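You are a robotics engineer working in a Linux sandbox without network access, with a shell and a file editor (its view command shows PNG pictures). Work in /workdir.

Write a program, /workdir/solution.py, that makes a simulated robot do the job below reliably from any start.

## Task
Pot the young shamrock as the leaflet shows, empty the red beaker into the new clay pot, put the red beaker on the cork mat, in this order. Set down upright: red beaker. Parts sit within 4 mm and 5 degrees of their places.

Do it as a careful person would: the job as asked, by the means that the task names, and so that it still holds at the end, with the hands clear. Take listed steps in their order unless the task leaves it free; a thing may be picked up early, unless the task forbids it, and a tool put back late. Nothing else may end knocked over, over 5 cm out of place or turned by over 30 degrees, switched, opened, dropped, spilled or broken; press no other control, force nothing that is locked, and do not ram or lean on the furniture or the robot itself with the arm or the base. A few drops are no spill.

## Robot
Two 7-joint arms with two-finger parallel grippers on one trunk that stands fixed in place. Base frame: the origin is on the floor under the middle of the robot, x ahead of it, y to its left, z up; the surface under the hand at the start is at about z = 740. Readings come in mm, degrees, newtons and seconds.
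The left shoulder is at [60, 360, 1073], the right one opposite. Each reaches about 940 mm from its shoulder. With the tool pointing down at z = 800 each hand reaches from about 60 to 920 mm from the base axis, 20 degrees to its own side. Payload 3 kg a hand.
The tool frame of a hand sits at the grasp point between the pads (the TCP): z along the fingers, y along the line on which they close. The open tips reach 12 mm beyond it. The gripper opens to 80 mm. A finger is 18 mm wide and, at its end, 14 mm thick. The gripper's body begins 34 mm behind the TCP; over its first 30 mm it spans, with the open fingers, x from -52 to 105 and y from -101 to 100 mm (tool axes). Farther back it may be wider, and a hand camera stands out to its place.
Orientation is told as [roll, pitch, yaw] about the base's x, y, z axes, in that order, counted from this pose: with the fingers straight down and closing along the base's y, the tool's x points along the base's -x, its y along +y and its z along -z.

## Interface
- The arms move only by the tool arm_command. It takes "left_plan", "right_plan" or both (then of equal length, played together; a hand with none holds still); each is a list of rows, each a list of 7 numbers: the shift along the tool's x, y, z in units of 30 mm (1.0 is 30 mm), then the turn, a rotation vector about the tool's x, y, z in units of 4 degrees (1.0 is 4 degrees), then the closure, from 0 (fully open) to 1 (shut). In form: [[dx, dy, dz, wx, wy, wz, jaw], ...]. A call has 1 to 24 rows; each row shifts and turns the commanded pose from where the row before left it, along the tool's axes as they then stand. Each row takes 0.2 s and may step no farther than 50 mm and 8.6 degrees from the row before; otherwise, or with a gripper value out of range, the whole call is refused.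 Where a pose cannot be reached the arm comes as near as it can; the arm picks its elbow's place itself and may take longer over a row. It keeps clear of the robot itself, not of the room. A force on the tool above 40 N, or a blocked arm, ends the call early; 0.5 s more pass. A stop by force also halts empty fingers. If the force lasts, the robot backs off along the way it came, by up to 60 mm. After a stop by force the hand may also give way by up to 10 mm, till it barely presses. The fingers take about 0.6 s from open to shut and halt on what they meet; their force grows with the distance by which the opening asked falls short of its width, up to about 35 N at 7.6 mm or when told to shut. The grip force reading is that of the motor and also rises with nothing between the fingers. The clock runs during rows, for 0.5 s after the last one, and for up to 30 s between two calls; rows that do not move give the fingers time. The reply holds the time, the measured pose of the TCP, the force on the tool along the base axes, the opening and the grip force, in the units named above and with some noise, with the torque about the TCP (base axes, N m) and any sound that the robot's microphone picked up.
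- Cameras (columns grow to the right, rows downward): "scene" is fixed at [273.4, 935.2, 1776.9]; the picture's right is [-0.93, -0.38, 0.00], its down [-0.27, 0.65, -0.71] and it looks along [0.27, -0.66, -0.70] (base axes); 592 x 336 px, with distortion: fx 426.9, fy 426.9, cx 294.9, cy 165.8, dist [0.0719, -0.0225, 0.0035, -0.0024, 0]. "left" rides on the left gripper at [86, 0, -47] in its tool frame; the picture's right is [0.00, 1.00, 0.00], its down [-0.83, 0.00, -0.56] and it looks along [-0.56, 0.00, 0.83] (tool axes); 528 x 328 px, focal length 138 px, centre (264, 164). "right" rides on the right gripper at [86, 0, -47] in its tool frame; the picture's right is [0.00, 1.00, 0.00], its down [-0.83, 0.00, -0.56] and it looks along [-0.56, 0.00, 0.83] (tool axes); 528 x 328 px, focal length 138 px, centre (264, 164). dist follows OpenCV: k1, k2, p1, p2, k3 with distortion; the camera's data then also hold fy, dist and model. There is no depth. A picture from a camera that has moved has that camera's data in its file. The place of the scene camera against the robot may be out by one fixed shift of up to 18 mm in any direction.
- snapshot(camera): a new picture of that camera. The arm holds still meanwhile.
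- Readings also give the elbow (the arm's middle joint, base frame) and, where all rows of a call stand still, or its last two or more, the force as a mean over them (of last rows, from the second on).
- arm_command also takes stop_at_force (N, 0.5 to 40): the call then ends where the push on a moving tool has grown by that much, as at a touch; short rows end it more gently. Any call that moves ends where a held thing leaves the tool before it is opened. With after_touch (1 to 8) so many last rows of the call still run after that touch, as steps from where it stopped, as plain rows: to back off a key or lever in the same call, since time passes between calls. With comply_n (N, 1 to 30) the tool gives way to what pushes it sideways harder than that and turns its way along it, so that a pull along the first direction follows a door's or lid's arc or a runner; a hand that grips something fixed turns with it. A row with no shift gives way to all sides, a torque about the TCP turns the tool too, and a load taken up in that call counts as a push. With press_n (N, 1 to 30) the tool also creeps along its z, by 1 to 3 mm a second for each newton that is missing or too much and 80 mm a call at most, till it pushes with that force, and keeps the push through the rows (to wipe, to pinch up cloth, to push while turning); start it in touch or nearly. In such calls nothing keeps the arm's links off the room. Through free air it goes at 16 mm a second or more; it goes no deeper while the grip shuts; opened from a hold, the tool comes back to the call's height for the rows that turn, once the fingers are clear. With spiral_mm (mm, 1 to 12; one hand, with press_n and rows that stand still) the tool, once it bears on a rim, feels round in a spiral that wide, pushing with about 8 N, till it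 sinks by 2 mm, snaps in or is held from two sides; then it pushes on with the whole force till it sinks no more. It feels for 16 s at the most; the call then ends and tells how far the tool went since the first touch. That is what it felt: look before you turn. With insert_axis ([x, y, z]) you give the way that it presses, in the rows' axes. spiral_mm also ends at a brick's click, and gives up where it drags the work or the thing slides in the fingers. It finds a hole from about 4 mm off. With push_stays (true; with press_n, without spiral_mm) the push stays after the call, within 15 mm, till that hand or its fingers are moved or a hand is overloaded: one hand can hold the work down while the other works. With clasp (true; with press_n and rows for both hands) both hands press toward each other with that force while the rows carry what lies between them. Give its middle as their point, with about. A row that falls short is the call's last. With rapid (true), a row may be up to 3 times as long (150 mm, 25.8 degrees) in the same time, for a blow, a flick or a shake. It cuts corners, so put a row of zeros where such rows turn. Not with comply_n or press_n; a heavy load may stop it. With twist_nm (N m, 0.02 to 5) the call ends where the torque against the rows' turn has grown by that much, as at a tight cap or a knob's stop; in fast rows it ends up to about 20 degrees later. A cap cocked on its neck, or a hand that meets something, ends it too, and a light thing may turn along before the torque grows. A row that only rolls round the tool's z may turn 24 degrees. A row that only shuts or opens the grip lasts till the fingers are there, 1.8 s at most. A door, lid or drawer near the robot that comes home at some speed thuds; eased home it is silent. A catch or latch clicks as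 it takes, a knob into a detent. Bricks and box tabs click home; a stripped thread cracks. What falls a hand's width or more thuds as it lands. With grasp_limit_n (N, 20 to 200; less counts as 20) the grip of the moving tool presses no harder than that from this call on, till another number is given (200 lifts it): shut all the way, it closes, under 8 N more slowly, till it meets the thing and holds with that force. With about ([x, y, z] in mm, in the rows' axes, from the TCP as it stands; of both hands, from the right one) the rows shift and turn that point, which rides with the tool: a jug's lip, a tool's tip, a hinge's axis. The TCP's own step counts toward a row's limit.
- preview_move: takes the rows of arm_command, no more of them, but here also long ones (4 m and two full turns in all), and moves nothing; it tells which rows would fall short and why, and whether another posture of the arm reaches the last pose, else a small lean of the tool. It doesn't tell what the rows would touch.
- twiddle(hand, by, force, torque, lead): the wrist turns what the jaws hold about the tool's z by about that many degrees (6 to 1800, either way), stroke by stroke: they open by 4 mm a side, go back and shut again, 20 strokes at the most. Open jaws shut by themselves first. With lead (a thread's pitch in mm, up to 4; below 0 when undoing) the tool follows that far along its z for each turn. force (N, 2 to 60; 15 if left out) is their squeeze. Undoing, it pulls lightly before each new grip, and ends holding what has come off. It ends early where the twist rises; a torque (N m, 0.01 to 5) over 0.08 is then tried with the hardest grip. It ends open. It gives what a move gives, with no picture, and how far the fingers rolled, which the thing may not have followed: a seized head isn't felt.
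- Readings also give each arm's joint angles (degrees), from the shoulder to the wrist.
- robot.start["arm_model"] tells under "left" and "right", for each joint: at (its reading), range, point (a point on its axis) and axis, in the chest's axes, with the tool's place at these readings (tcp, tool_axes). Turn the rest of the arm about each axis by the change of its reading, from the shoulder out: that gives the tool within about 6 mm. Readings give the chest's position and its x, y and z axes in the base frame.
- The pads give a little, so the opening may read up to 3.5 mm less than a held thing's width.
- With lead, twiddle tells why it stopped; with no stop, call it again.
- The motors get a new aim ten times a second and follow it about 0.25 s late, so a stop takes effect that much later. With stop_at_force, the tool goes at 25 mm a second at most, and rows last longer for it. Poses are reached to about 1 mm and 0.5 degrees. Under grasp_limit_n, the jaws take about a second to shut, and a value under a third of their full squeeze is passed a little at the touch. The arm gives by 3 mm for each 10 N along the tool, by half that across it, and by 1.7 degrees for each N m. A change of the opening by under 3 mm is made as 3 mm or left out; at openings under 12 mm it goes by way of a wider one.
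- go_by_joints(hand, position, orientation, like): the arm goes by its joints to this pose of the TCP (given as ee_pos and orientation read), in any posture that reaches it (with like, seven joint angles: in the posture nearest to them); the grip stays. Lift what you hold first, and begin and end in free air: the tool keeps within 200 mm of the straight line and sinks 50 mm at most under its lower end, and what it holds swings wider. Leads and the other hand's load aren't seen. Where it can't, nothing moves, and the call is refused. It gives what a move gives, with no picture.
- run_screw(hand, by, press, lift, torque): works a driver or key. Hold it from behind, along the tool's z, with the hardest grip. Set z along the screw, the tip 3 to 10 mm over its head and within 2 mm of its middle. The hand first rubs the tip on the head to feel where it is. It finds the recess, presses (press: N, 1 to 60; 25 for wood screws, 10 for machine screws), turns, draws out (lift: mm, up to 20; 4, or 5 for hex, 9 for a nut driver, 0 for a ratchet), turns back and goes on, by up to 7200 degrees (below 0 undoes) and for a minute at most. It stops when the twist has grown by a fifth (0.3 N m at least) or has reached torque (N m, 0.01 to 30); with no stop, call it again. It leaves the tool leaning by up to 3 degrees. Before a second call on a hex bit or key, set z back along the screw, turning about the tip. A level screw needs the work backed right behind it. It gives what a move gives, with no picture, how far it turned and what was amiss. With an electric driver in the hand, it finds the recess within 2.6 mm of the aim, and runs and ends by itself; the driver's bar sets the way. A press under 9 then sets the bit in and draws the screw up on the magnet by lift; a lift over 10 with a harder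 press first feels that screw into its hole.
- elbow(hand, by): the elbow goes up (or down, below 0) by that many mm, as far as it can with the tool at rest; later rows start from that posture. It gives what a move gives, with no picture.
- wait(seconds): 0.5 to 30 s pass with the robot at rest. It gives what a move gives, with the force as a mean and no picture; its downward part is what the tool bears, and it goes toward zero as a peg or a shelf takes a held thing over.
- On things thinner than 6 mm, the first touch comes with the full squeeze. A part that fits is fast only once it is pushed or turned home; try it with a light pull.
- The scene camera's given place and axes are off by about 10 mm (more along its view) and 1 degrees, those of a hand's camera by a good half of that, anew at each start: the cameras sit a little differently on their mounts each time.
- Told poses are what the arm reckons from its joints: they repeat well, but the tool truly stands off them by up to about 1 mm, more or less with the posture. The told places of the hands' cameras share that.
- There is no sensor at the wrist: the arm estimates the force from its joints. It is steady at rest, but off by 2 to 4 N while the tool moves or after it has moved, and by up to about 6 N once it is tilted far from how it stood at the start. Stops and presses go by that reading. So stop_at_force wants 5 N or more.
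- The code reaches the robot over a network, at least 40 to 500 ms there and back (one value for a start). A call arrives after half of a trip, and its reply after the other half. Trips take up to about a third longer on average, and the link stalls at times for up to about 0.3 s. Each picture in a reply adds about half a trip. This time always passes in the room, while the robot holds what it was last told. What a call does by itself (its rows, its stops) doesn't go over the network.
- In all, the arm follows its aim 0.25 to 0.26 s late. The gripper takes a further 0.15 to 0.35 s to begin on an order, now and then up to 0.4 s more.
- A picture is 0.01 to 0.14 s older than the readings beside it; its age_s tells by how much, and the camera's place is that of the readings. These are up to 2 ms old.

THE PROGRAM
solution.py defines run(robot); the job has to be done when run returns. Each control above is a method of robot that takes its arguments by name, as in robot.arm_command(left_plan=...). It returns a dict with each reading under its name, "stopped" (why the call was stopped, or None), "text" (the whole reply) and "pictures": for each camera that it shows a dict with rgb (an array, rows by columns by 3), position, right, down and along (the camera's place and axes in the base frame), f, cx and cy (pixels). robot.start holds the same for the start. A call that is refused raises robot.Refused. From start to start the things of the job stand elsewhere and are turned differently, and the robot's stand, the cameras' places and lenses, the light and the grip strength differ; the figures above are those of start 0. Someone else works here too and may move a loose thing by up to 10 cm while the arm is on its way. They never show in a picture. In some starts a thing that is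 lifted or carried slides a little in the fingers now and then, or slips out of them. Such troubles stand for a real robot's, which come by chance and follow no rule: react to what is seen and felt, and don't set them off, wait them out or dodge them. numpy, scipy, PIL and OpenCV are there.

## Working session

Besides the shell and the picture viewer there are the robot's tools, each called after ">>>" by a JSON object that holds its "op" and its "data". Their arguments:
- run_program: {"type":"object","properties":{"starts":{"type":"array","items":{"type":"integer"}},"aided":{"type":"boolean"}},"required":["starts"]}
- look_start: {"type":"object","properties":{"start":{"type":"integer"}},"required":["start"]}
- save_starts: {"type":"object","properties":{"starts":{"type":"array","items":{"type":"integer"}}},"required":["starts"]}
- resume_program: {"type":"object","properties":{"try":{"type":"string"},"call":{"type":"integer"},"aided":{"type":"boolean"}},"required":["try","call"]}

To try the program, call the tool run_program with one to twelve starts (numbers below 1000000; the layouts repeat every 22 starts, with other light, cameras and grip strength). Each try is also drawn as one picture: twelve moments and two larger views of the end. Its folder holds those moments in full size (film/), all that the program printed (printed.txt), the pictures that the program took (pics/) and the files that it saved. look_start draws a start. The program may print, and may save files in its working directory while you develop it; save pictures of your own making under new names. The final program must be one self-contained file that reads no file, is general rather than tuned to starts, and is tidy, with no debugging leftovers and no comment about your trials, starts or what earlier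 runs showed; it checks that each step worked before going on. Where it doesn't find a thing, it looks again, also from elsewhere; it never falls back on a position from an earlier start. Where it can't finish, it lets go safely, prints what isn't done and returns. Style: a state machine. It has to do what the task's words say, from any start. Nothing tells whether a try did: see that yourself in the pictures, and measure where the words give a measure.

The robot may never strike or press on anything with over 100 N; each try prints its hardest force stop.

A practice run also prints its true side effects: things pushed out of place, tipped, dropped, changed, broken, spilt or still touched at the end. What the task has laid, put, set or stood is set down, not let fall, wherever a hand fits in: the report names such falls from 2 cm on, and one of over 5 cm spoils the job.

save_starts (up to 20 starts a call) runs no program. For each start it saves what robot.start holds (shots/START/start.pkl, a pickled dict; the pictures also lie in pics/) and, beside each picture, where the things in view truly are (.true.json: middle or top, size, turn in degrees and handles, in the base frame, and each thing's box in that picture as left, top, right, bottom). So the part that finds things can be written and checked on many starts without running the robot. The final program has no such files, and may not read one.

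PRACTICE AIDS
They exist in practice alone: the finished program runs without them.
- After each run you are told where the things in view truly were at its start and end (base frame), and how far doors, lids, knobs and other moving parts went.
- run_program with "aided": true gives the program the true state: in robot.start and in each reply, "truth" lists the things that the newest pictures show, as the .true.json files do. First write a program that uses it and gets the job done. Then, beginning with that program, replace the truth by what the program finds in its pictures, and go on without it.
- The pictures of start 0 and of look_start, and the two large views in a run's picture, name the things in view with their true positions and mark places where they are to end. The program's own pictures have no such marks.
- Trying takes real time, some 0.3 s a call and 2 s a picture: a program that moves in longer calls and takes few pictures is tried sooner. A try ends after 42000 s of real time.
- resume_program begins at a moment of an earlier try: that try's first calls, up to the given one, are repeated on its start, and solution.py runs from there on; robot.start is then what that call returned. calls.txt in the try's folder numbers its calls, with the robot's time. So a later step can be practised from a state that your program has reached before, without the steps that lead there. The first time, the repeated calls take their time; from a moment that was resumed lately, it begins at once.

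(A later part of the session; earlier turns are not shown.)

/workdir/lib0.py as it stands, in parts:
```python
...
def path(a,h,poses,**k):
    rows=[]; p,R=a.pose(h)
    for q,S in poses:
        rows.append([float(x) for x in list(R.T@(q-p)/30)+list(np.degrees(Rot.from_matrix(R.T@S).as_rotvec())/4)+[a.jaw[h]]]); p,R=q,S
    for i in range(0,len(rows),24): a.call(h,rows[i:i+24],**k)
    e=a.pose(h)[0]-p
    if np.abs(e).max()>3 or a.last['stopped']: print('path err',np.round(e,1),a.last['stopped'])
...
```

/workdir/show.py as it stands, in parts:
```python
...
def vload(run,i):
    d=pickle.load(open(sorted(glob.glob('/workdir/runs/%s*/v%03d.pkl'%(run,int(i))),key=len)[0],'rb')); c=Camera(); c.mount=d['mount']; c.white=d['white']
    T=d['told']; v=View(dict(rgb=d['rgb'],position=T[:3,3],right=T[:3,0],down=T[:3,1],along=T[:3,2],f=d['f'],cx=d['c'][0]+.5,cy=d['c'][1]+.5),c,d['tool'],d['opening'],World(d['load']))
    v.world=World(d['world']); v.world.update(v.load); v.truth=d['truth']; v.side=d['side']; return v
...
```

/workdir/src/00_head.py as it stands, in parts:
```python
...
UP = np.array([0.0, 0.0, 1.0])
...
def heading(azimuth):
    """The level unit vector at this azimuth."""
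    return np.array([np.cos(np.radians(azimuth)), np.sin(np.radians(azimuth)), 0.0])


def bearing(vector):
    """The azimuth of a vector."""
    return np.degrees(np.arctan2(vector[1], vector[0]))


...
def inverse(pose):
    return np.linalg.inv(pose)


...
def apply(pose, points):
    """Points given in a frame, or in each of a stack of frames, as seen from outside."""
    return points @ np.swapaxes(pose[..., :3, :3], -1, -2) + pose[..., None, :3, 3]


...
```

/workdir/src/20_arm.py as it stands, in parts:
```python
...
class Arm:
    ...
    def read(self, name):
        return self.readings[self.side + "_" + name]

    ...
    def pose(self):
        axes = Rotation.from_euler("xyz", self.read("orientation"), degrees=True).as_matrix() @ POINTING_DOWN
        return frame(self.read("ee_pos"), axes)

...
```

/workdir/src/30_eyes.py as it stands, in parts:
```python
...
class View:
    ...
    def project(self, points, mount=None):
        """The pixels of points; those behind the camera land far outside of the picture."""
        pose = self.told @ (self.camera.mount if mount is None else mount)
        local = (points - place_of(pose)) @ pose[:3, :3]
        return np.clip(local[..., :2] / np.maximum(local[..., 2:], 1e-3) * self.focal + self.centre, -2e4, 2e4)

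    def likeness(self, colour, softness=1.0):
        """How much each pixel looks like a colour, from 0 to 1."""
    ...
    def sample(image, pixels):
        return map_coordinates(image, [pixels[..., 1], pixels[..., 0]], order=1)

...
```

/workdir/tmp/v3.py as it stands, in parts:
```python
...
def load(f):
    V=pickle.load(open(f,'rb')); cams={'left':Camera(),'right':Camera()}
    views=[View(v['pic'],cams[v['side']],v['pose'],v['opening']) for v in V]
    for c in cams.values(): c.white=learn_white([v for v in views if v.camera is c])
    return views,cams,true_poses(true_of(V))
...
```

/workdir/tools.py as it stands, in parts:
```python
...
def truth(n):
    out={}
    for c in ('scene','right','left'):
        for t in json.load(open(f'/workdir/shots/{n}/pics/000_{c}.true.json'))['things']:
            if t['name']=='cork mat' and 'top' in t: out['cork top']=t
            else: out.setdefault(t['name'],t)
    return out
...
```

```bash
cd /workdir; cat src/20_arm.py; cat debug_tail.py; cat sm.sh
```

```text
# -------------------------------------------------------------------------------------------------------- arms

# How far the wrist lies behind the TCP, and how far it gets from the shoulder.
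HAND, REACH = 207.0, 810.0

# Balls that fill the forearm: their offsets from the wrist, sideways and toward the elbow, and their radii.
FOREARM = ((-8, 0, 55), (35, 0, 56), (72, 0, 57), (85, 60, 46), (80, 120, 44), (50, 180, 55), (0, 220, 62),
           (0, 300, 65))


class Chain:
    """The kinematics of one arm, for many postures at once."""

    def __init__(self, model, chest, chest_axes):
        axes, origin = np.array(chest_axes, float).T, np.array(chest, float)
        self.at = np.radians(model["at"])
        self.low, self.high = np.radians(model["range"]).T
        self.points = np.array(model["point"]) @ axes.T + origin
        self.axes = unit(np.array(model["axis"]) @ axes.T)
        self.tool = frame(axes @ model["tcp"] + origin, axes @ np.array(model["tool_axes"]).T)
        self.cross = np.array([np.cross(np.eye(3), axis) for axis in self.axes])
        self.shoulder = self.points[0]

    def forward(self, joints):
        """The tool's poses, and a point on each joint's axis with its direction."""
        count = len(joints)
        turned, moved = np.tile(np.eye(3), (count, 1, 1)), np.zeros((count, 3))
        points, axes = np.empty((count, 7, 3)), np.empty((count, 7, 3))
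        for j, cross in enumerate(self.cross):
            points[:, j], axes[:, j] = turned @ self.points[j] + moved, turned @ self.axes[j]
            angle = (joints[:, j] - self.at[j])[:, None, None]
            turned = turned @ (np.eye(3) + np.sin(angle) * cross + (1 - np.cos(angle)) * (cross @ cross))
            moved = points[:, j] - turned @ self.points[j]
        poses = np.tile(np.eye(4), (count, 1, 1))
        poses[:, :3, :3], poses[:, :3, 3] = turned, moved
        return poses @ self.tool, points, axes

    def converge(self, joints, goals, rounds):
        """Postures near the given ones that reach the goals with the elbow up, and whether they do."""
        joints = joints.copy()
        for left in range(rounds, -1, -1):
            poses, points, axes = self.forward(joints)
            twist = Rotation.from_matrix(goals[..., :3, :3] @ np.swapaxes(poses[:, :3, :3], 1, 2)).as_rotvec()
            error = np.hstack([(place_of(goals) - place_of(poses)) / 300, twist])
            size = np.linalg.norm(error, axis=1)
            if not left:
                return joints, size < 0.004
            error *= np.minimum(1.0, 0.4 / np.maximum(size, 1e-9))[:, None]
            effect = np.concatenate([np.cross(axes, place_of(poses)[:, None] - points) / 300, axes], axis=2)
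            drift = np.zeros_like(joints)
            drift[:, 2] = -0.2 * joints[:, 2] * (left > 2)
            error -= np.einsum("nj,njk->nk", drift, effect)
            normal = np.swapaxes(effect, 1, 2) @ effect + 1e-3 * np.eye(6)
            joints += drift + (effect @ np.linalg.solve(normal, error[..., None]))[..., 0]
            joints[:, :6] = np.clip(joints[:, :6], self.low[:6], self.high[:6])

    def strain(self, joints, caution):
        """How awkward postures are; infinite next to a joint's stop, a stretched elbow or a straight wrist."""
        room = np.degrees(np.minimum(joints - self.low, self.high - joints))
        room[:, 3] = np.minimum(room[:, 3], np.degrees(joints[:, 3]) - 32)
        room[:, 5] = np.minimum(room[:, 5], np.degrees(joints[:, 5]) - 8)
        return np.where(room.min(axis=1) > 7 * caution, ((14 / np.maximum(room, 1.0)) ** 2).sum(axis=1), np.inf)

    def solve(self, goals, caution=1.0):
        """The easiest posture for each goal, and its strain."""
        wrists = np.radians([0.0, 100.0, -100.0])
        goals = np.repeat(goals, len(wrists), axis=0)
        reach = place_of(backed(goals, HAND)) - self.shoulder
        seeds = np.tile(np.radians([0.0, 20.0, 0.0, 95.0, 0.0, 85.0, 0.0]), (len(goals), 1))
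        seeds[:, 0] = np.arctan2(reach[:, 1], reach[:, 0]) * self.axes[0, 2]
        seeds[:, 4] = np.resize(wrists, len(goals))
        poses, _, axes = self.forward(seeds)
        roll = np.swapaxes(poses[:, :3, :3], 1, 2) @ goals[:, :3, :3]
        sense = np.sum(axes[:, 6] * poses[:, :3, 2], axis=1)
        seeds[:, 6] = sense * np.arctan2(roll[:, 1, 0] - roll[:, 0, 1], roll[:, 0, 0] + roll[:, 1, 1])
        joints, reached = self.converge(seeds, goals, 24)
        joints[:, 6] = (joints[:, 6] - self.low[6]) % (2 * np.pi) + self.low[6]
        strain = np.where(reached, self.strain(joints, caution), np.inf).reshape(-1, len(wrists))
        best = strain.argmin(axis=1)
        each = np.arange(len(best))
        return joints.reshape(-1, len(wrists), 7)[each, best], strain[each, best]

    def clearance(self, joints, world):
        """The gap that wrist and forearm leave in each posture; the forearm joins the wrist from one side."""
        poses, points, axes = self.forward(joints)
        elbow, wrist, aside = points[:, 3], points[:, 5], axes[:, 5]
        back = axes[:, 4] * np.sign(np.sum(axes[:, 4] * (elbow - wrist), axis=1, keepdims=True))
        balls = [(place_of(backed(poses, depth)), radius) for depth, radius in ((150, 48), (HAND, 56), (245, 50))]
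        balls += [(wrist + out * aside + up * back, radius) for out, up, radius in FOREARM]
        centres, radii = zip(*balls, (elbow, 65))
        return (world.distance(np.stack(centres, axis=1), 90.0) - radii).min(axis=1)

    def trace(self, joints, poses, caution):
        """The postures on a way through these poses, and the worst strain on it."""
        postures, joints = [], joints[None]
        for pose in poses:
            joints, reached = self.converge(joints, pose, 7)
            if not reached[0]:
                return None, np.inf
            postures.append(joints[0])
        postures = np.array(postures)
        return postures, self.strain(postures, caution).max()


class Arm:
    """One arm with its gripper. Both arms share one dict that holds the newest readings."""

    def __init__(self, robot, side, readings):
        self.robot, self.side, self.readings = robot, side, readings
        self.chain = Chain(readings["arm_model"][side], readings["chest position"], readings["chest axes"])
        self.outward = np.sign(self.chain.shoulder[1])
        self.closure, self.slipped = 0.0, False

    def read(self, name):
        return self.readings[self.side + "_" + name]

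    @property
    def pose(self):
        axes = Rotation.from_euler("xyz", self.read("orientation"), degrees=True).as_matrix() @ POINTING_DOWN
        return frame(self.read("ee_pos"), axes)

    @property
    def joints(self):
        return np.radians(self.read("joint angles"))

    @property
    def opening(self):
        return self.read("opening")

    @property
    def caution(self):
        """The share of its margins that a plan keeps: with a thing already in hand, a tighter way will do."""
        return 0.3 if self.closure == 1 else 1.0

    def command(self, rows, **options):
        self.readings.update(self.robot.arm_command(**{self.side + "_plan": rows}, **options))
        self.slipped |= "left the tool" in str(self.readings["stopped"])

    def follow(self, poses, step=30.0, turn=6.0, linger=1e-3, shake=0.0, **options):
        """Move through the poses, easing in and out. True if the tool got there.

        A row goes at most a step and a turn, and each leg lingers for at least so many rows. The tool may shake to
        and fro along its x on the way.
        """
        track = [self.pose] + list(poses)
        efforts = [max(*np.divide(apart(a, b), (step, turn)), linger) for a, b in zip(track, track[1:])]
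        marks = np.concatenate([[0.0], np.cumsum(efforts)])
        calls = int(np.ceil(marks[-1] / 22))
        count = int(np.ceil(marks[-1] / calls + 1.6))
        pace = np.minimum(1.0, np.minimum(np.arange(1, count + 1), np.arange(count, 0, -1)) / 2.5)
        for call in range(calls):
            rows, last = [], self.pose
            for row, mark in enumerate((call + np.cumsum(pace) / pace.sum()) * marks[-1] / calls, 1):
                leg = min(np.searchsorted(marks, mark), len(efforts)) - 1
                pose = blend(track[leg], track[leg + 1], (mark - marks[leg]) / efforts[leg])
                pose = pose @ frame((shake * (-1) ** row * (row < count), 0.0, 0.0))
                shift = last[:3, :3].T @ (place_of(pose) - place_of(last))
                rows.append([*(shift / 30).tolist(), *(turn_between(last, pose) / 4).tolist(), self.closure])
                last = pose
            self.command(rows, **options)
            distance, angle = apart(self.pose, last)
            if self.readings["stopped"] or distance > 5 or angle > 3:
                return False
        return True

    def swing(self, pose, joints):
        """Go by the joints to a pose, in the posture nearest to the given one. True if the tool got there."""
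        angles = Rotation.from_matrix(pose[:3, :3] @ POINTING_DOWN).as_euler("xyz", degrees=True)
        try:
            self.readings.update(self.robot.go_by_joints(hand=self.side, position=place_of(pose).tolist(),
                                                         orientation=angles.tolist(),
                                                         like=np.degrees(joints).tolist()))
        except self.robot.Refused:
            return False
        distance, angle = apart(self.pose, pose)
        return distance < 8 and angle < 4

    def set_jaws(self, opening, **options):
        self.closure = float(np.clip(1 - opening / 80, 0.0, 1.0))
        self.command([[0.0] * 6 + [self.closure]], **options)
        self.slipped = False




import pickle as _pk, traceback as _tb, time as _time
def tilt_of(pose): return np.degrees(np.arccos(np.clip(pose[2, 2], -1.0, 1.0)))
_NAMES={'wooden pot stand':'stand','yellow name label':'label','glazed saucer':'saucer','new clay pot':'pot','drainage disc':'drainage disc','coir disc':'coir disc','young shamrock':'shamrock','red beaker':'beaker','cork mat':'mat','little label block':'block','leaflet':'leaflet'}
class _Spy:
    def __init__(s,r):
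        s.r=r; s.start=r.start; s.Refused=r.Refused; s.T={}; s.U={}; s.t=0; s.job=None; s.f=open('log.txt','w'); s.n=0; s.views=0; s.take(r.start,'start',{})
    def log(s,*a): print('%5.1f #%d'%(s.t,s.n),*a,file=s.f,flush=True)
    def take(s,rep,what,kw):
        s.t=rep.get('time_s',s.t); j=s.job
        if rep.get('stopped'): s.log('   STOP',what,str(rep['stopped'])[:90])
        txt=rep.get('text','')
        for line in txt.split('\n'):
            if any(w in line.lower() for w in ('sound','heard','short','spiral','felt')): s.log('   TEXT',line[:5],line[line.find('can:')+4:][:110] if 'can:' in line else line[:160],np.round(rep.get(j.arm.side+'_joint angles',0)) if j and j.arm else '')
        for t in rep.get('truth') or []:
            k=_NAMES.get(t['name'])
            if 'tuft' in t['name']: s.U[t['name'][:3]]=t
            if not k or 'centre' not in t: continue
            o=s.T.get(k); s.T[k]=t
            if o and j and not (j.name==k and j.arm and j.arm.closure==1):
                d=np.subtract(t['centre'],o['centre'])
                if np.linalg.norm(d[:2])>2.5: s.log('   MOVED',k,o['centre'],d,'yaw',t['yaw']-o['yaw'],'tilt',t['tilt'],what,'tcp',np.round(place_of(j.arm.pose)-o['centre']) if j.arm else '', '->',np.round(np.subtract(rep.get(j.arm.side+'_ee_pos',(0,0,0)),o['centre'])) if j.arm else '')
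    def __getattr__(s,n):
        f=getattr(s.r,n)
        def g(**k):
            s.n+=1
            try: rep=f(**k)
            except s.Refused as e: s.log('   REFUSED',n,str(e)[:150]); raise
            s.take(rep,n,k); return rep
        return g
    def err(s,k,P):
        t=s.T.get(k)
        if not t or P is None: return '?'
        h={'shamrock':23,'leaflet':0}.get(k,SHAPES[k].height/2); d=apply(P,UP[None]*h)[0]-t['centre']
        per={'stand':360,'mat':90,'label':360,'shamrock':360}.get(k)
        return 'e(%.1f,%.1f,%.1f'%tuple(d)+(' y%.0f'%((yaw_of(P)-t['yaw']+per/2)%per-per/2) if per else '')+(' t%.0f/%d'%(tilt_of(P),t['tilt']) if t['tilt'] or tilt_of(P)>.5 else '')+')'
    def miss(s,k):
        if k not in s.T or 'stand' not in s.T: return ''
        b=s.T['mat' if k=='beaker' else 'stand']; t=s.T[k]; P=upright(*b['centre'][:2],740,b['yaw'])@SEATS.get(k,np.eye(4))
        return 'TRUEMISS (%.1f,%.1f) z%d tilt%d'%(*((t['centre']-place_of(P))@P[:3,:3])[:2],t['foot_top_z'][0],t['tilt'])
def run(robot):
    S=_Spy(robot); job=S.job=Job(S); G=globals(); last={}
    def wrapf(n):
        f=G[n]
        def g(*a,**k):
            r=f(*a,**k); last[n]=r; return r
        G[n]=g
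    for n in ('fit','fit_foliage','search','measure','fit_holes'): wrapf(n)
    def F(k,w='measure'):
        r=last.get('fit',{}).get(k) if w=='fit' else last.get(w); return 's%.2f/%d %s'%(r.support,r.count,S.err(k,r.pose)) if r else ''
    def wrap(n,after):
        f=getattr(job,n)
        def g(*a,**k):
            t0=_time.process_time(); r=f(*a,**k); m=after(r,*a)
            if m is not None: S.log(n,m,'(%.0fs cpu)'%(_time.process_time()-t0) if n=='choose' else '')
            return r
        g.__name__=n; setattr(job,n,g)
    def looked(v,arm):
        S.views+=1
        if SAVE: _pk.dump(dict(rgb=v.rgb.astype(np.uint8),told=v.told,f=v.focal,c=v.centre,tool=v.tool,opening=v.opening,joints=arm.joints,load=dict(v.load),mount=v.camera.mount,white=v.camera.white,side=arm.side,world=dict(job.world),truth=dict(S.T)),open('v%03d.pkl'%S.views,'wb'))
    wrap('look',looked)
    nm=lambda r:getattr(r,'__name__',r)
    wrap('survey',lambda r:' '.join(k[:4]+S.err(k,p) for k,p in job.world.items() if k!='leaflet')+' mounts %s'%[np.round(place_of(c.mount),1).tolist() for c in job.cameras.values()])
    wrap('choose',lambda r:r and '== %s: %s %s grip%d cost%.0f %s'%(job.todo[0],job.name,job.arm.side,[np.allclose(g.tool,job.transfer.grip) for g in HANDLING[job.name].grips].index(True),job.transfer.cost,'' if job.asides is None else 'ASIDE %s'%np.round(place_of(job.asides[0,0]))))
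    for n in ('approach','carry','divert','pour','recover'): wrap(n,lambda r:'-> '+nm(r) if nm(r) in('recover','divert','choose') else None)
    def slid():
        t=S.T.get(job.name); n=inverse(job.transfer.grip); h={'shamrock':23}.get(job.name,SHAPES[job.name].height/2)
        return np.round(apply(inverse(job.arm.pose),np.array([t['centre']]))[0]-apply(n,UP[None]*h)[0],1) if t else ''
    wrap('grasp',lambda r:'open %.1f -> %s intool %s'%(job.arm.opening,nm(r),slid()))
    wrap('set_down',lambda r:'-> %s goal z%.0f %s'%(nm(r),job.delivery.goal[0,2,3],S.miss(job.name)))
    jd=job.judge
    def judge():
        k=job.todo[0]
        if k!='soil' and job.miss()<20:
            B=job.world['stand']; S.log('SEEN',k,'%.1f'%job.miss(),'seen (%.1f,%.1f)'%tuple((place_of(job.world[k]-B@SEATS[k])@B[:3,:3])[:2]) if k in SEATS else '',S.miss(k),'yaw %.0f'%yaw_of(B))
        return jd()
    job.judge=judge
    wrap('confirm',lambda r,k,v:'v%d %s %s %s'%(S.views,k,r,F(k))) 
    wrap('weigh_up',lambda r,v:'v%d %s o%.1f prior%s %s'%(S.views,r,v.opening,S.err(job.name,v.load[job.name]),F(job.name)))
    wrap('examine',lambda r,k,*a:'v%d %s %s '%(S.views,k,bool(r))+('%.2f %s'%(last['fit_foliage'].support,S.err(k,last['fit_foliage'].pose)) if k=='shamrock' and 'fit_foliage' in last else F(k)))
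    wrap('find',lambda r,k,*a:None if r and job.ground is None else 'v%d %s %s %.2f %s'%(S.views,k,r,last['search'][1],F(k,'fit_holes' if k[0]=='d' else 'fit')))
    wrap('seek',lambda r,k:'v%d %s %s %s'%(S.views,k,bool(r),S.err(k,job.world.get(k))))
    wrap('watch',lambda r,v:'v%d doubted %s'%(S.views,job.doubted) if job.doubted else None)
    wrap('travel',lambda r,*a:None if r else 'FAILED')
    pour=job.pour
    def poured():
        G_=pourings(job.world); k_=np.abs(G_-job.delivery.goal)[:,:,:2].sum(axis=(1,2,3)).argmin(); R=apply(job.delivery.goal[-1],ring(29,140)); az=bearing(R[R[:,2].argmin()]-place_of(job.world['pot'])); S.log('POUR',POURS[k_],'az %.0f plant-rel %.0f'%(az,(az-S.T['shamrock']['yaw'])%360),S.err('pot',job.world['pot']),S.err('beaker',job.arm.pose@job.held),S.miss('shamrock')); r=pour(); S.log('POURED',S.miss('shamrock'),S.miss('coir disc'),S.miss('pot')); return r
    job.pour=poured
    nud=job.nudge
    def nudged():
        k=job.todo[0]; a=S.miss(k); g=job.delivery.goal; r=nud(); S.log('NUDGE',k,a,'>',S.miss(k),'way %.1f az %.0f'%(apart(*g)[0],bearing(place_of(g[1]-g[0]))-S.T['stand']['yaw']),nm(r),S.miss('pot')); return r
    job.nudge=nudged
    rel=job.release
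    def release():
        k=job.name
        if not job.holding() or not job.delivery: return rel()
        cen=lambda:np.array(S.T[k]['centre'],float)
        g=place_of(job.delivery.goal[0])+UP*{'shamrock':23}.get(k,SHAPES[k].height/2); a=cen(); t=S.T[k]['tilt']; o=job.arm.opening; P=job.arm.pose; rel(); b=cen()
        y=unit((job.delivery.goal[0] if k in DISCS else P)[:3,1]*(1,1,0))*(-1 if k in DISCS else 1); ax=np.column_stack([np.cross(UP,y),y,UP])
        S.log('REL',k[:4],'g%d'%[np.allclose(x.tool,job.transfer.grip) for x in HANDLING[k].grips].index(True),'o%.1f t%d'%(o,t),*np.round((a-g)@ax,1),'>',*np.round((b-g)@ax,1))
    job.release=release
    HOOK(job,S)
    try: job.run()
    except Exception: S.log(_tb.format_exc()); print(_tb.format_exc()[-300:])
    if not job.todo and AFTER:
        pot=place_of(job.world['pot'])
        for d in ((0,0,290),(-110,-90,250),(-110,90,250)): job.look_from(pot+d,pot+UP*40)
        job.park(job.arm)
    S.log('END todo',job.todo,job.flaws,' '.join(k[:4]+' '+S.miss(k)[9:] for k in list(SEATS)+['beaker']))
SAVE=AFTER=True
def HOOK(job,S): pass
#!/bin/bash
# sm.sh RUN : condensed summary
for d in runs/$1_start*; do echo "== $d"; 
grep -E "choose" $d/log.txt | sed -E 's/.*== ([a-z]{3})[a-z ]*: ([a-z]{3})[a-z ]* (l|r)[a-z]* grip([0-9]+) cost([0-9]+) (A?).*/\1:\2\6/' | sed -E 's/^([a-z]{3}):\1/\1/' | tr '\n' ' '; echo
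grep -E "NUDGE|MOVED|->.*(recover|divert)|False|END|Error|left the tool|heard|REFUSED|FAILED" $d/log.txt | grep -vE "MOVED (drainage|coir) disc .* -(1[0-9]|2[0-9]|3[0-9])\.\] yaw" | sed -E 's/TRUEMISS //g; s/ tilt0//g; s/ e\([^)]*\)//g' | cut -c1-${2:-175}
done
```

```bash
cd /workdir; cat /tmp/sl.py; python3 /tmp/sl.py | tail -40; cat show.py; cat /tmp/wb.py
```

```text
import re,glob,sys,pickle,numpy as np,os
sys.path.insert(0,'/workdir')
for m in sorted(glob.glob('/workdir/src/*.py')): exec(open(m).read())
tot=0
for d in sorted(glob.glob('/workdir/runs/*/')):
    r=d.split('/')[-2]
    if int(r[:3])<68 or not os.path.exists(d+'log.txt'): continue
    L=open(d+'log.txt').read()
    if 'survey' not in L or 'TRUEMISS' not in L: continue
    tot+=1; out=[]; prev=None
    for l in L.split('\n'):
        if 'choose ==' in l: prev=None
        if 'left the tool' in l: out.append('OUT(%s)'%l.split()[0])
        m=re.match(r' *([\d.]+) #\d+ weigh_up v(\d+) True',l)
        if m and os.path.exists(d+'v%03d.pkl'%int(m.group(2))):
            v=pickle.load(open(d+'v%03d.pkl'%int(m.group(2)),'rb')); k=list(v['load'])[0]
            p=apply(inverse(v['tool']),np.array([v['truth'][k]['centre']],float))[0]; t=float(m.group(1))
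            if prev and np.linalg.norm(p-prev[0])>3: out.append('%s%s@%.0f/%.0fs'%(k[:4],np.round(p-prev[0]).astype(int).tolist(),t,t-prev[1]))
            prev=(p,t)
    if out: print(r,' '.join(out).replace(', ',','))
print(tot)
068_start14 beak[3,0,-1]@302/9s
068_start17 pot[-1,-1,6]@118/4s beak[-5,0,0]@361/5s beak[6,0,2]@404/43s
068_start18 sauc[-1,2,6]@85/6s
081_start0 sauc[1,2,3]@79/4s coir[-3,2,5]@213/9s
081_start2 pot[-1,8,-8]@109/5s
085_start10 beak[2,2,2]@581/48s
085_start6 sauc[-1,5,7]@107/4s OUT(247.1)
087_start10 OUT(113.2) OUT(498.6)
095_start236 beak[6,0,1]@609/52s
095_start241 OUT(87.9) OUT(198.7) beak[-4,0,2]@570/6s
106_start0 labe[0,0,3]@384/22s
106_start2 sauc[0,3,5]@81/4s pot[1,7,-6]@112/5s drai[1,0,5]@150/7s OUT(258.4)
106_start6 OUT(65.9) sauc[0,-3,7]@105/3s labe[1,-1,3]@228/1s
109_start313 OUT(406.2) beak[8,0,1]@651/43s beak[10,0,2]@724/68s
109_start317 beak[12,-1,0]@543/70s beak[8,0,5]@552/10s
109_start319 OUT(136.6) OUT(158.4)
51
# show.py run  v1:name[,name] v2:... -> tmp/a.png
import sys,glob,pickle; sys.path.insert(0,'/workdir')
for m in sorted(glob.glob('/workdir/src/*.py')): exec(open(m).read())
from tools import up,save,sheet
tilt_of=lambda p:np.degrees(np.arccos(np.clip(p[2,2],-1,1)))
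def vload(run,i):
    d=pickle.load(open(sorted(glob.glob('/workdir/runs/%s*/v%03d.pkl'%(run,int(i))),key=len)[0],'rb')); c=Camera(); c.mount=d['mount']; c.white=d['white']
    T=d['told']; v=View(dict(rgb=d['rgb'],position=T[:3,3],right=T[:3,0],down=T[:3,1],along=T[:3,2],f=d['f'],cx=d['c'][0]+.5,cy=d['c'][1]+.5),c,d['tool'],d['opening'],World(d['load']))
    v.world=World(d['world']); v.world.update(v.load); v.truth=d['truth']; v.side=d['side']; return v
def overlay(v,W,names,k=2,crop=None):
    im=up(np.clip((v.rgb/255)**.75*255,0,255).astype(np.uint8),k).copy(); allu=[]
    for n in names:
        X,u,N=v.outline(n,W[n],W if n not in v.load else v.load); s,ok=v.edges(n,u,N,1.5); allu.append(v.project(apply(W[n],SHAPES[n].skin)))
        for p,o,t in zip(u,ok,s): cv2.circle(im,tuple(np.rint((p+.5)*k-.5).astype(int).tolist()),0 if k<3 else 1,(0,255,0) if o and abs(t)<.9 else (255,0,255),-1)
    if crop and allu:
        c=np.clip(np.median(allu[0],axis=0),crop,(528-crop,328-crop)).astype(int); im=im[(c[1]-crop)*k:(c[1]+crop)*k,(c[0]-crop)*k:(c[0]+crop)*k]
    return np.ascontiguousarray(im[::-1,::-1])
ALIAS={k[:4]:k for k in SHAPES}
if __name__=='__main__':
    ims=[]; k=1; crop=None; cols=3
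    for a in sys.argv[1:]:
        if a.startswith('k='): k=int(a[2:])
        elif a.startswith('crop='): crop=int(a[5:])
        elif a.startswith('cols='): cols=int(a[5:])
        elif '_' in a: run=a
        else:
            i,_,n=a.partition(':'); v=vload(run,i); ims.append(overlay(v,v.world,[ALIAS[x] for x in n.split(',') if x],k,crop))
    save('/workdir/tmp/a.png',sheet(ims,min(cols,len(ims))))
import re,glob,sys,numpy as np
name=sys.argv[1]; rows=[]
for f in sorted(glob.glob('/workdir/runs/*/log.txt')):
    r=f.split('/')[-2]
    if int(r[:3])<int(sys.argv[2]): continue
    cur=None
    for l in open(f):
        m=re.search(r'choose == [a-z ]+: ([a-z ]+?) (left|right)',l)
        if m: cur=m.group(1); first=True
        m=re.search(r'weigh_up v(\d+) True o[\d.]+ priore\(([^)]*)\) s([\d.]+)/(\d+) e\(([^)]*)\)',l)
        if m and cur==name:
            g=lambda s:[float(x) for x in s.split()[0].split(',')]
            t=lambda s:(lambda k:abs(int(k.group(1))-int(k.group(2))) if k else 0)(re.search(r't(\d+)/(\d+)',s))
            rows.append((r,int(m.group(1)),first,np.linalg.norm(g(m.group(2))),t(m.group(2)),float(m.group(3)),int(m.group(4)),np.linalg.norm(g(m.group(5))),t(m.group(5)))); first=False
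A=np.array([r[3:] for r in rows]); print(len(rows),'prior err',np.percentile(A[:,0],[50,90,99]).round(1),'post',np.percentile(A[:,4],[50,90,99]).round(1),'support',np.percentile(A[:,2],[1,10,50]).round(2),'count',np.percentile(A[:,3],[1,10,50]))
seen=set()
for r in rows:
    if (r[3]>float(sys.argv[3]) or r[7]>float(sys.argv[3]) or r[4]>2 or r[8]>2) and sum(s[0]==r[0] for s in seen)<2: seen.add(r); print(r[0],'v%d'%r[1],'first' if r[2] else '','prior %.1f t%d s%.2f/%d post %.1f t%d'%r[3:])
if len(sys.argv)>4:
    for r in rows:
        if .3<r[5]<.8 and not (r[0]=='108_start311' and r[1]>64): print('  LOW',r[0],'v%d'%r[1],'first' if r[2] else '','prior %.1f t%d s%.2f/%d post %.1f t%d'%r[3:])
```

```bash
cd /workdir; python3 - <<'E'
import pickle,cv2,numpy as np
L=[('109_start313',82),('109_start313',83),('109_start313',85),('109_start317',69),('109_start317',70),('109_start317',71),('108_start311',61),('108_start311',63),('108_start311',65)]
im=[]
for r,v in L:
    d=pickle.load(open('runs/%s/v%03d.pkl'%(r,v),'rb')); a=d['rgb'][...,::-1].copy(); cv2.putText(a,'%s %d'%(r[-3:],v),(5,320),0,0.6,(0,255,255),2); im.append(a)
cv2.imwrite('tmp/a.png',np.vstack([np.hstack(im[i:i+3]) for i in (0,3,6)]))
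E
```

```text
(no output)
```

View /workdir/tmp/a.png

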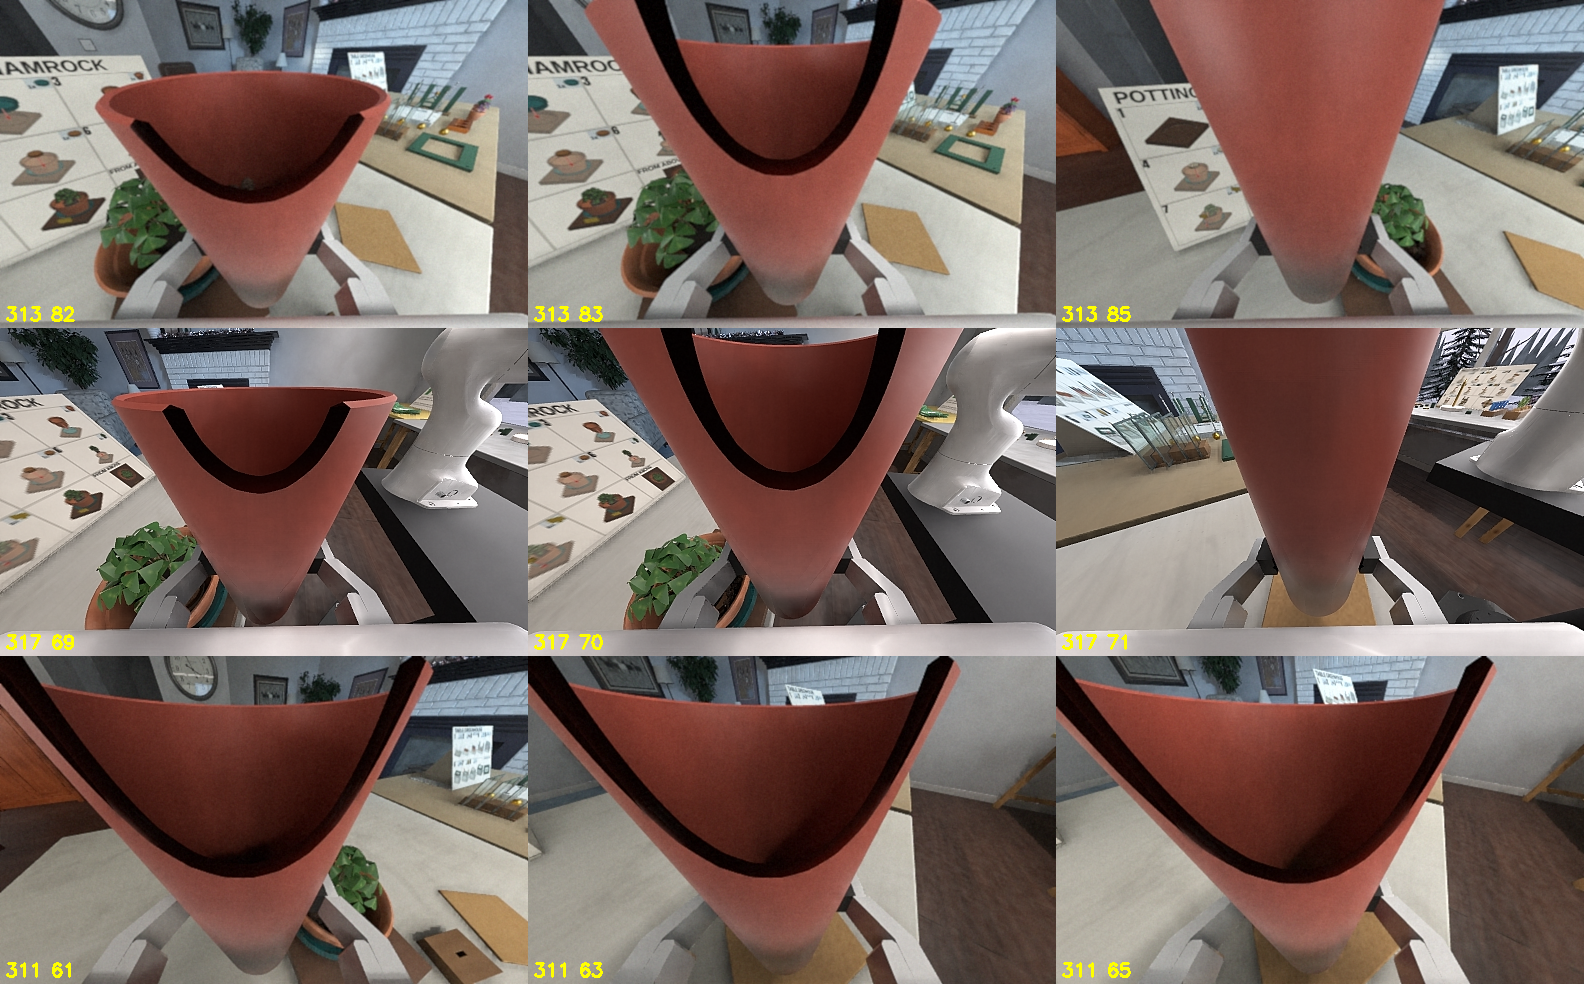

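```bash
cd /workdir; for f in $(grep -l "left the tool" runs/*/log.txt); do echo "== $f"; grep -B3 -A4 "left the tool" $f | grep -vE "confirm" | cut -c1-150; done | tail -120; python3 /tmp/wb.py beaker 068 9
```

```text
434.3 #292 DROP coir 14 1 53.1 0 0.0 0.0
442.7 #297 DROP coir 14 2 53.7 0 -0.3 1.0
451.0 #302 DROP coir 22 0 54.0 0 -0.2 -1.0
457.3 #305    STOP arm_command stopped in row 5 (left hand): the held thing left the tool; the commanded pose is now the 
459.6 #307 DROP coir 22 1 52.8 0 0.0 0.0
467.5 #312 DROP coir 22 2 54.3 0 0.0 0.0
475.1 #317 DROP coir 30 0 53.4 0 -2.0 -0.9
484.0 #322 DROP coir 30 1 53.1 0 -4.9 0.9
--
523.5 #347 DROP coir 22 0 53.4 0 0.0 0.0
531.0 #352 DROP coir 22 1 52.8 0 2.2 3.6
538.9 #357 DROP coir 22 2 54.0 0 -0.0 1.0
544.2 #360    STOP arm_command stopped in row 5 (left hand): the held thing left the tool; the commanded pose is now the 
546.5 #362 DROP coir 30 0 53.4 0 0.0 0.0
554.4 #367 DROP coir 30 1 52.8 0 0.0 0.0
562.1 #372 DROP coir 30 2 54.0 0 0.1 -1.0
570.5 #377 DROP coir 14 0 53.7 0 -1.1 -0.9
== runs/047_start0/log.txt
 31.0 #19 DROP coir 22 soft0 54.0 56.7 -35.0 0.0 1.0 0.1
 41.6 #24 DROP coir 22 ramp 53.7 57.6 -35.0 0.0 1.1 -3.0
 49.4 #29 DROP coir 22 one 53.7 65.7 -35.0 0.0 -1.0 0.2
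 54.9 #32    STOP arm_command stopped in row 5 (left hand): the held thing left the tool; the commanded pose is now the 
 54.9 #32 lost
 62.9 #37 soft 53.7 54.6 0.1 [  3.  -4. -36.]
 65.3 #39 DROP coir 22 soft 53.7 57.6 -36.0 0.0 3.4 -3.7
 72.0 #43 soft0 53.7 53.4 0.1 [ -1.   1. -36.]
--
604.2 #363 DROP coir 22 soft 53.7 57.6 -35.0 0.0 0.0 0.0
611.5 #367 soft0 53.4 53.4 0.0 [  0.   1. -36.]
614.3 #369 DROP coir 22 soft0 53.4 56.4 -36.0 0.0 0.1 1.0
619.9 #372    STOP arm_command stopped in row 5 (left hand): the held thing left the tool; the commanded pose is now the 
619.9 #372 lost
630.0 #378 DROP coir 22 one 53.4 65.4 -36.0 0.0 0.5 -1.9
637.6 #383 DROP coir 22 2.6 53.7 56.7 -36.0 0.0 0.4 -3.0
644.4 #387 soft 53.4 54.3 0.1 [  1.  -1. -35.]
== runs/052_start10/log.txt
373.1 #167    STOP arm_command stopped in row 5 (right hand): the held thing left the tool; the commanded pose is now the
373.1 #167 grasp open 30.1 -> recover intool [18.2  1.  17.9] 
374.7 #168    MOVED shamrock [775.0, -314.0, 764.0] [ 8. -2. -1.] yaw 7.0 tilt 0 arm_command tcp [ -3.   1. 104.] -> [ -3.   1. 104.]
384.7 #174 find v51 shamrock True 0.53 s0.43/108 e(-0.4,-0.5,0.0 y-148) 
389.7 #176 watch v52 doubted {'shamrock'} 
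== runs/085_start6/log.txt
244.3 #140 weigh_up v43 True o53.7 priore(-0.1,-0.1,-0.4) s0.99/101 e(-0.1,-0.6,0.3) 
244.3 #140 grasp open 53.7 -> carry intool [-0.7  0.3 -0.6] 
247.1 #141    STOP arm_command stopped in row 10 (left hand): the held thing left the tool; the commanded pose is now the
247.1 #141 carry -> recover 
258.8 #148 find v45 coir disc True 0.71 s1.00/105 e(-1.0,0.5,-1.0) 
258.8 #148 seek v45 coir disc True e(-1.0,0.5,-1.0) 
258.8 #148 judge coir disc TRUEMISS (-40.8,-412.4) z740 tilt0 todo 5  
== runs/087_start10/log.txt
109.8 #46 weigh_up v18 True o5.9 priore(0.6,-1.6,3.5 t0/3) s0.98/186 e(1.4,0.6,0.6 t3/3) 
109.8 #46 grasp open 5.9 -> carry intool [-2.2  2.8  2.4] 
113.2 #47    STOP arm_command stopped in row 7 (right hand): the held thing left the tool; the commanded pose is now the
113.2 #47 carry -> recover 
123.1 #53 find v20 saucer True 0.91 s1.00/268 e(0.1,-0.5,-0.9) 
123.1 #53 seek v20 saucer True e(0.1,-0.5,-0.9) 
123.1 #53 judge saucer TRUEMISS (97.3,-249.4) z740 tilt0 todo 8  
--
495.6 #204 weigh_up v63 True o35.0 priore(-0.8,-1.3,0.3 y3 t0/1) s0.98/66 e(0.1,-0.3,0.5 y3 t0/1) 
495.6 #204 grasp open 35.0 -> carry intool [-0.2  0.8  0.4] 
498.6 #205    STOP arm_command stopped in row 5 (right hand): the held thing left the tool; the commanded pose is now the
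498.6 #205 carry -> recover 
510.7 #212 find v65 shamrock True 0.52 s0.65/51 e(-7.2,-1.2,0.0 y-143) 
515.0 #214 watch v66 doubted {'shamrock'} 
515.0 #214 examine v66 shamrock True 0.98 e(0.5,-1.1,0.0 y0) 
== runs/095_start241/log.txt
 85.8 #42 weigh_up v15 True o5.7 priore(-3.2,1.7,14.4 t1/6) s0.81/194 e(-4.4,0.8,3.9 t8/6) 
 85.8 #42 grasp open 5.7 -> carry intool [ 1.3  4.7 17. ] 
 87.9 #43    STOP arm_command stopped in row 6 (right hand): the held thing left the tool; the commanded pose is now the
 87.9 #43 carry -> recover 
 97.2 #49 find v17 saucer True 0.91 s1.00/259 e(0.6,-0.2,-0.9) 
 97.2 #49 seek v17 saucer True e(0.6,-0.2,-0.9) 
 97.2 #49 judge saucer TRUEMISS (-202.2,-84.5) z740 tilt0 todo 8  
--
196.3 #104 weigh_up v34 True o53.3 priore(-1.4,-0.6,-0.6) s1.00/99 e(-1.3,-0.5,0.2) 
196.3 #104 grasp open 53.3 -> carry intool [-0.6 -0.3  0. ] 
198.7 #105    STOP arm_command stopped in row 5 (right hand): the held thing left the tool; the commanded pose is now the
198.7 #105 carry -> recover 
210.0 #112 find v36 drainage disc True 0.91 s0.92/230400 e(-0.7,-0.1,-0.5) 
210.0 #112 seek v36 drainage disc True e(-0.7,-0.1,-0.5) 
210.0 #112 judge drainage disc TRUEMISS (-360.9,-178.7) z740 tilt0 todo 6  
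== runs/106_start2/log.txt
252.0 #134 weigh_up v43 True o53.3 priore(0.5,0.1,-0.6) s1.00/103 e(0.7,-0.1,-0.2) 
252.0 #134 grasp open 53.3 -> carry intool [ 0.7  0.4 -0.5] 
258.4 #136    STOP arm_command stopped in row 9 (left hand): the held thing left the tool; the commanded pose is now the 
258.4 #136 carry -> recover 
259.7 #137    TEXT heard heard: thud, thud [ 12.  48.   8.  74.  -7.  58. -11.]
259.7 #137    MOVED coir disc [807.0, 458.0, 768.0] [-325.  476. -732.] yaw -117.0 tilt 101 arm_command tcp [ -38. -330.  119.] -> [ -38. -330.  119.]
261.0 #138    MOVED coir disc [482.0, 934.0, 36.0] [-440. -242.   -9.] yaw 86.0 tilt 95 arm_command tcp [ 287. -806.  851.] -> [ 287. -806.  851.]
== runs/106_start6/log.txt
 64.8 #36 weigh_up v15 True o20.4 priore(0.7,-2.0,0.6 y-0 t0/1) s0.96/150 e(0.6,-1.7,0.5 y-0 t1/1) 
 64.8 #36 grasp open 20.4 -> carry intool [-1.3  0.5  0.4] 
 65.9 #37    STOP arm_command stopped in row 3 (right hand): the held thing left the tool; the commanded pose is now the
 65.9 #37 carry -> recover 
 72.2 #41 seek v16 stand True e(0.1,-0.9,0.1 y-0) 
 72.2 #41 judge stand TRUEMISS (0.0,0.0) z740 tilt0 todo 9  
 72.2 #41 choose == saucer: stand right grip3 cost4 ASIDE [ 774. -129.  740.] (4s cpu)
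== runs/109_start313/log.txt
402.5 #176 weigh_up v51 True o53.4 priore(0.3,0.4,-0.2) s1.00/113 e(0.1,0.6,0.3) 
402.5 #176 grasp open 53.4 -> carry intool [ 0.5  0.1 -0.7] 
406.2 #177    STOP arm_command stopped in row 10 (right hand): the held thing left the tool; the commanded pose is now th
406.2 #177    TEXT heard heard: thud [36. 46. -1. 79.  1. 54. -1.]
406.2 #177 carry -> recover 
415.0 #182 watch v52 doubted {'coir disc'} 
== runs/109_start319/log.txt
134.3 #77 weigh_up v27 True o8.2 priore(5.6,-4.1,9.1 t1/10) s0.94/223 e(0.3,1.0,-0.3 t10/10) 
134.3 #77 grasp open 8.2 -> carry intool [-1.   7.9  8.4] 
136.6 #78    STOP arm_command stopped in row 7 (left hand): the held thing left the tool; the commanded pose is now the 
136.6 #78 carry -> recover 
137.8 #79    MOVED pot [774.0, 176.0, 789.0] [11. -1. -6.] yaw -12.0 tilt 0 arm_command tcp [ -9. -79.  98.] -> [ -9. -79.  98.]
144.6 #84 find v29 pot True 0.59 s0.94/303 e(-0.5,0.6,-0.3) 
144.6 #84 seek v29 pot True e(-0.5,0.6,-0.3) 
--
155.2 #94 weigh_up v33 True o6.6 priore(3.1,2.2,1.7 t0/1) s0.89/225 e(0.5,0.3,0.5 t2/1) 
155.2 #94 grasp open 6.6 -> carry intool [3.9 1.2 1.7] 
158.4 #95    STOP arm_command stopped in row 12 (left hand): the held thing left the tool; the commanded pose is now the
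158.4 #95 carry -> recover 
159.6 #96    MOVED pot [757.0, 66.0, 795.0] [  9.  -2. -12.] yaw 5.0 tilt 0 arm_command tcp [ -6. -77.  85.] -> [ -6. -76.  85.]
167.0 #101 find v35 pot False 0.60 s0.33/296 e(0.1,-11.8,10.5) 
167.0 #101 find v35 pot True 0.59 s0.93/293 e(-0.0,0.6,-0.3) 
266 prior err [ 1.2  2.8 14. ] post [ 1.2  2.7 13.6] support [0.   0.73 0.91] count [  0.  59. 141.]
068_start17 v69  prior 5.6 t3 s0.52/143 post 5.0 t1
068_start17 v70  prior 5.6 t3 s0.73/101 post 2.2 t1
085_start10 v83  prior 0.9 t3 s0.98/169 post 3.0 t0
087_start14 v82 first prior 1.0 t3 s0.99/155 post 1.5 t1
095_start236 v90  prior 5.9 t4 s0.96/174 post 1.5 t1
095_start241 v86  prior 5.1 t3 s0.88/179 post 0.4 t1
108_start311 v63  prior 2.9 t3 s0.66/53 post 4.8 t1
108_start311 v64  prior 4.8 t5 s0.69/52 post 5.3 t5
109_start313 v84  prior 9.4 t2 s0.61/160 post 8.5 t0
109_start313 v85  prior 20.0 t5 s0.58/187 post 20.6 t0
109_start317 v70  prior 11.0 t1 s0.44/148 post 10.5 t0
109_start317 v71  prior 19.7 t4 s0.80/120 post 19.5 t2
```

```bash
cd /workdir; cat > /tmp/br.py <<'E'
import re,glob,sys,os
sys.path.insert(0,'/workdir')
from show import *
def brim2(view,pose):
    away = bearing(view.tool[:3, 2] @ pose[:3, :3])
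    heights = np.arange(115.0, 165.0, 0.25)
    wall = np.array([28.5 * heading(away + a) for a in range(-20, 21, 4)])[:, None] + heights[:, None] * UP
    red = view.sample(view.likeness("beaker"), view.project(apply(pose, wall)))
    tops=heights[np.cumsum(red - 0.5, axis=1).argmax(axis=1)]
    return np.median(tops),np.ptp(tops)
E_=[]
for d in sorted(glob.glob('/workdir/runs/*/')):
    r=d.split('/')[-2]
    if int(r[:3])<int(sys.argv[1]) or not os.path.exists(d+'log.txt'): continue
    L=open(d+'log.txt').read(); ref=None; out=[]
    for l in L.split('\n'):
        if 'choose ==' in l: ref=None
        m=re.match(r' *([\d.]+) #\d+ weigh_up v(\d+) True',l)
        if m and os.path.exists(d+'v%03d.pkl'%int(m.group(2))):
            raw=pickle.load(open(d+'v%03d.pkl'%int(m.group(2)),'rb'))
            if 'beaker' not in raw['load'] or 'beaker' not in raw['truth']: continue
            v=vload(r,m.group(2)); p=apply(inverse(v.tool),np.array([v.truth['beaker']['centre']],float))[0]
            if ref is None: held=inverse(v.tool)@v.load['beaker']
            b,s=brim2(v,v.tool@held)
            if ref is None: ref=(b,p); out.append('|%.1f'%b)
            else:
                E_.append((b-ref[0],p[0]-ref[1][0]))
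                if abs(b-ref[0])>1.5 or abs(p[0]-ref[1][0])>2.5 or s>3: out.append('v%s:%.1f(%.0f;true %.0f,%.0f)'%(m.group(2),b-ref[0],s,*(p-ref[1])[[0,2]]))
    if out: print(r,' '.join(out))
E_=np.array(E_); k=np.abs(E_[:,1])<2; print(len(E_),E_[k,0].std(),np.abs(E_[k,0]).max())
E
python3 /tmp/br.py 68
```

```text
068_start14 |140.8 v45:2.8(0;true 3,-1) |141.0
068_start15 |142.0
068_start16 |140.5
068_start17 |141.0 v51:0.0(5;true 0,-1) |140.2 v68:-5.0(1;true -5,-0) v69:2.5(2;true 1,2) v70:2.5(8;true 1,2) v71:2.2(8;true 1,1)
068_start18 |140.5
068_start19 |141.0 |140.8 |140.2 v81:0.5(14;true -1,-0) |140.8 v92:-0.8(5;true -0,0)
068_start20 |139.5 |139.2
068_start21 |140.2 |139.8
081_start0 |140.0
081_start1 |140.8
081_start2 |141.2
081_start3 |141.2
081_start4 |140.8
081_start5 |140.5
085_start10 |140.8 |141.8 v84:0.8(0;true 3,2)
085_start11 |139.5
085_start6 |141.8
085_start7 |140.2
085_start9 |140.5
087_start10 |141.0 |141.0
087_start12 |140.8
087_start13 |140.0
087_start14 |140.5 |140.2 |140.5
087_start15 |141.8
087_start8 |141.0
095_start220 |140.5
095_start221 |140.5 |140.8
095_start223 |140.5 |140.2
095_start236 |140.5 |134.2 v90:4.8(0;true 6,1) v91:4.8(0;true 6,1)
095_start239 |141.2 |141.5 |141.5
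095_start241 |140.0 v86:-5.5(0;true -4,2) v87:-5.5(0;true -5,1) |140.0
107_start8 |141.0
108_start308 |140.2
108_start309 |140.5
108_start310 |139.8 |140.5 v81:0.2(12;true -1,1) v82:0.2(11;true -0,1)
108_start311 |140.2
108_start314 |140.5
108_start315 |140.0
109_start312 |141.0 v77:-2.0(0;true 0,1) |141.2
109_start313 |140.0 v83:8.2(1;true 9,1) v84:8.2(0;true 9,1) v85:19.8(0;true 20,3) v86:19.5(0;true 20,3)
109_start316 |140.8
109_start317 |141.0 v68:2.5(1;true 3,2) v69:2.2(0;true 3,1) v70:14.8(0;true 15,1) v71:18.5(0;true 23,6)
109_start318 |141.2 |140.2
109_start319 |140.8
109_start320 |140.5
201 0.5656750137505099 2.5
```

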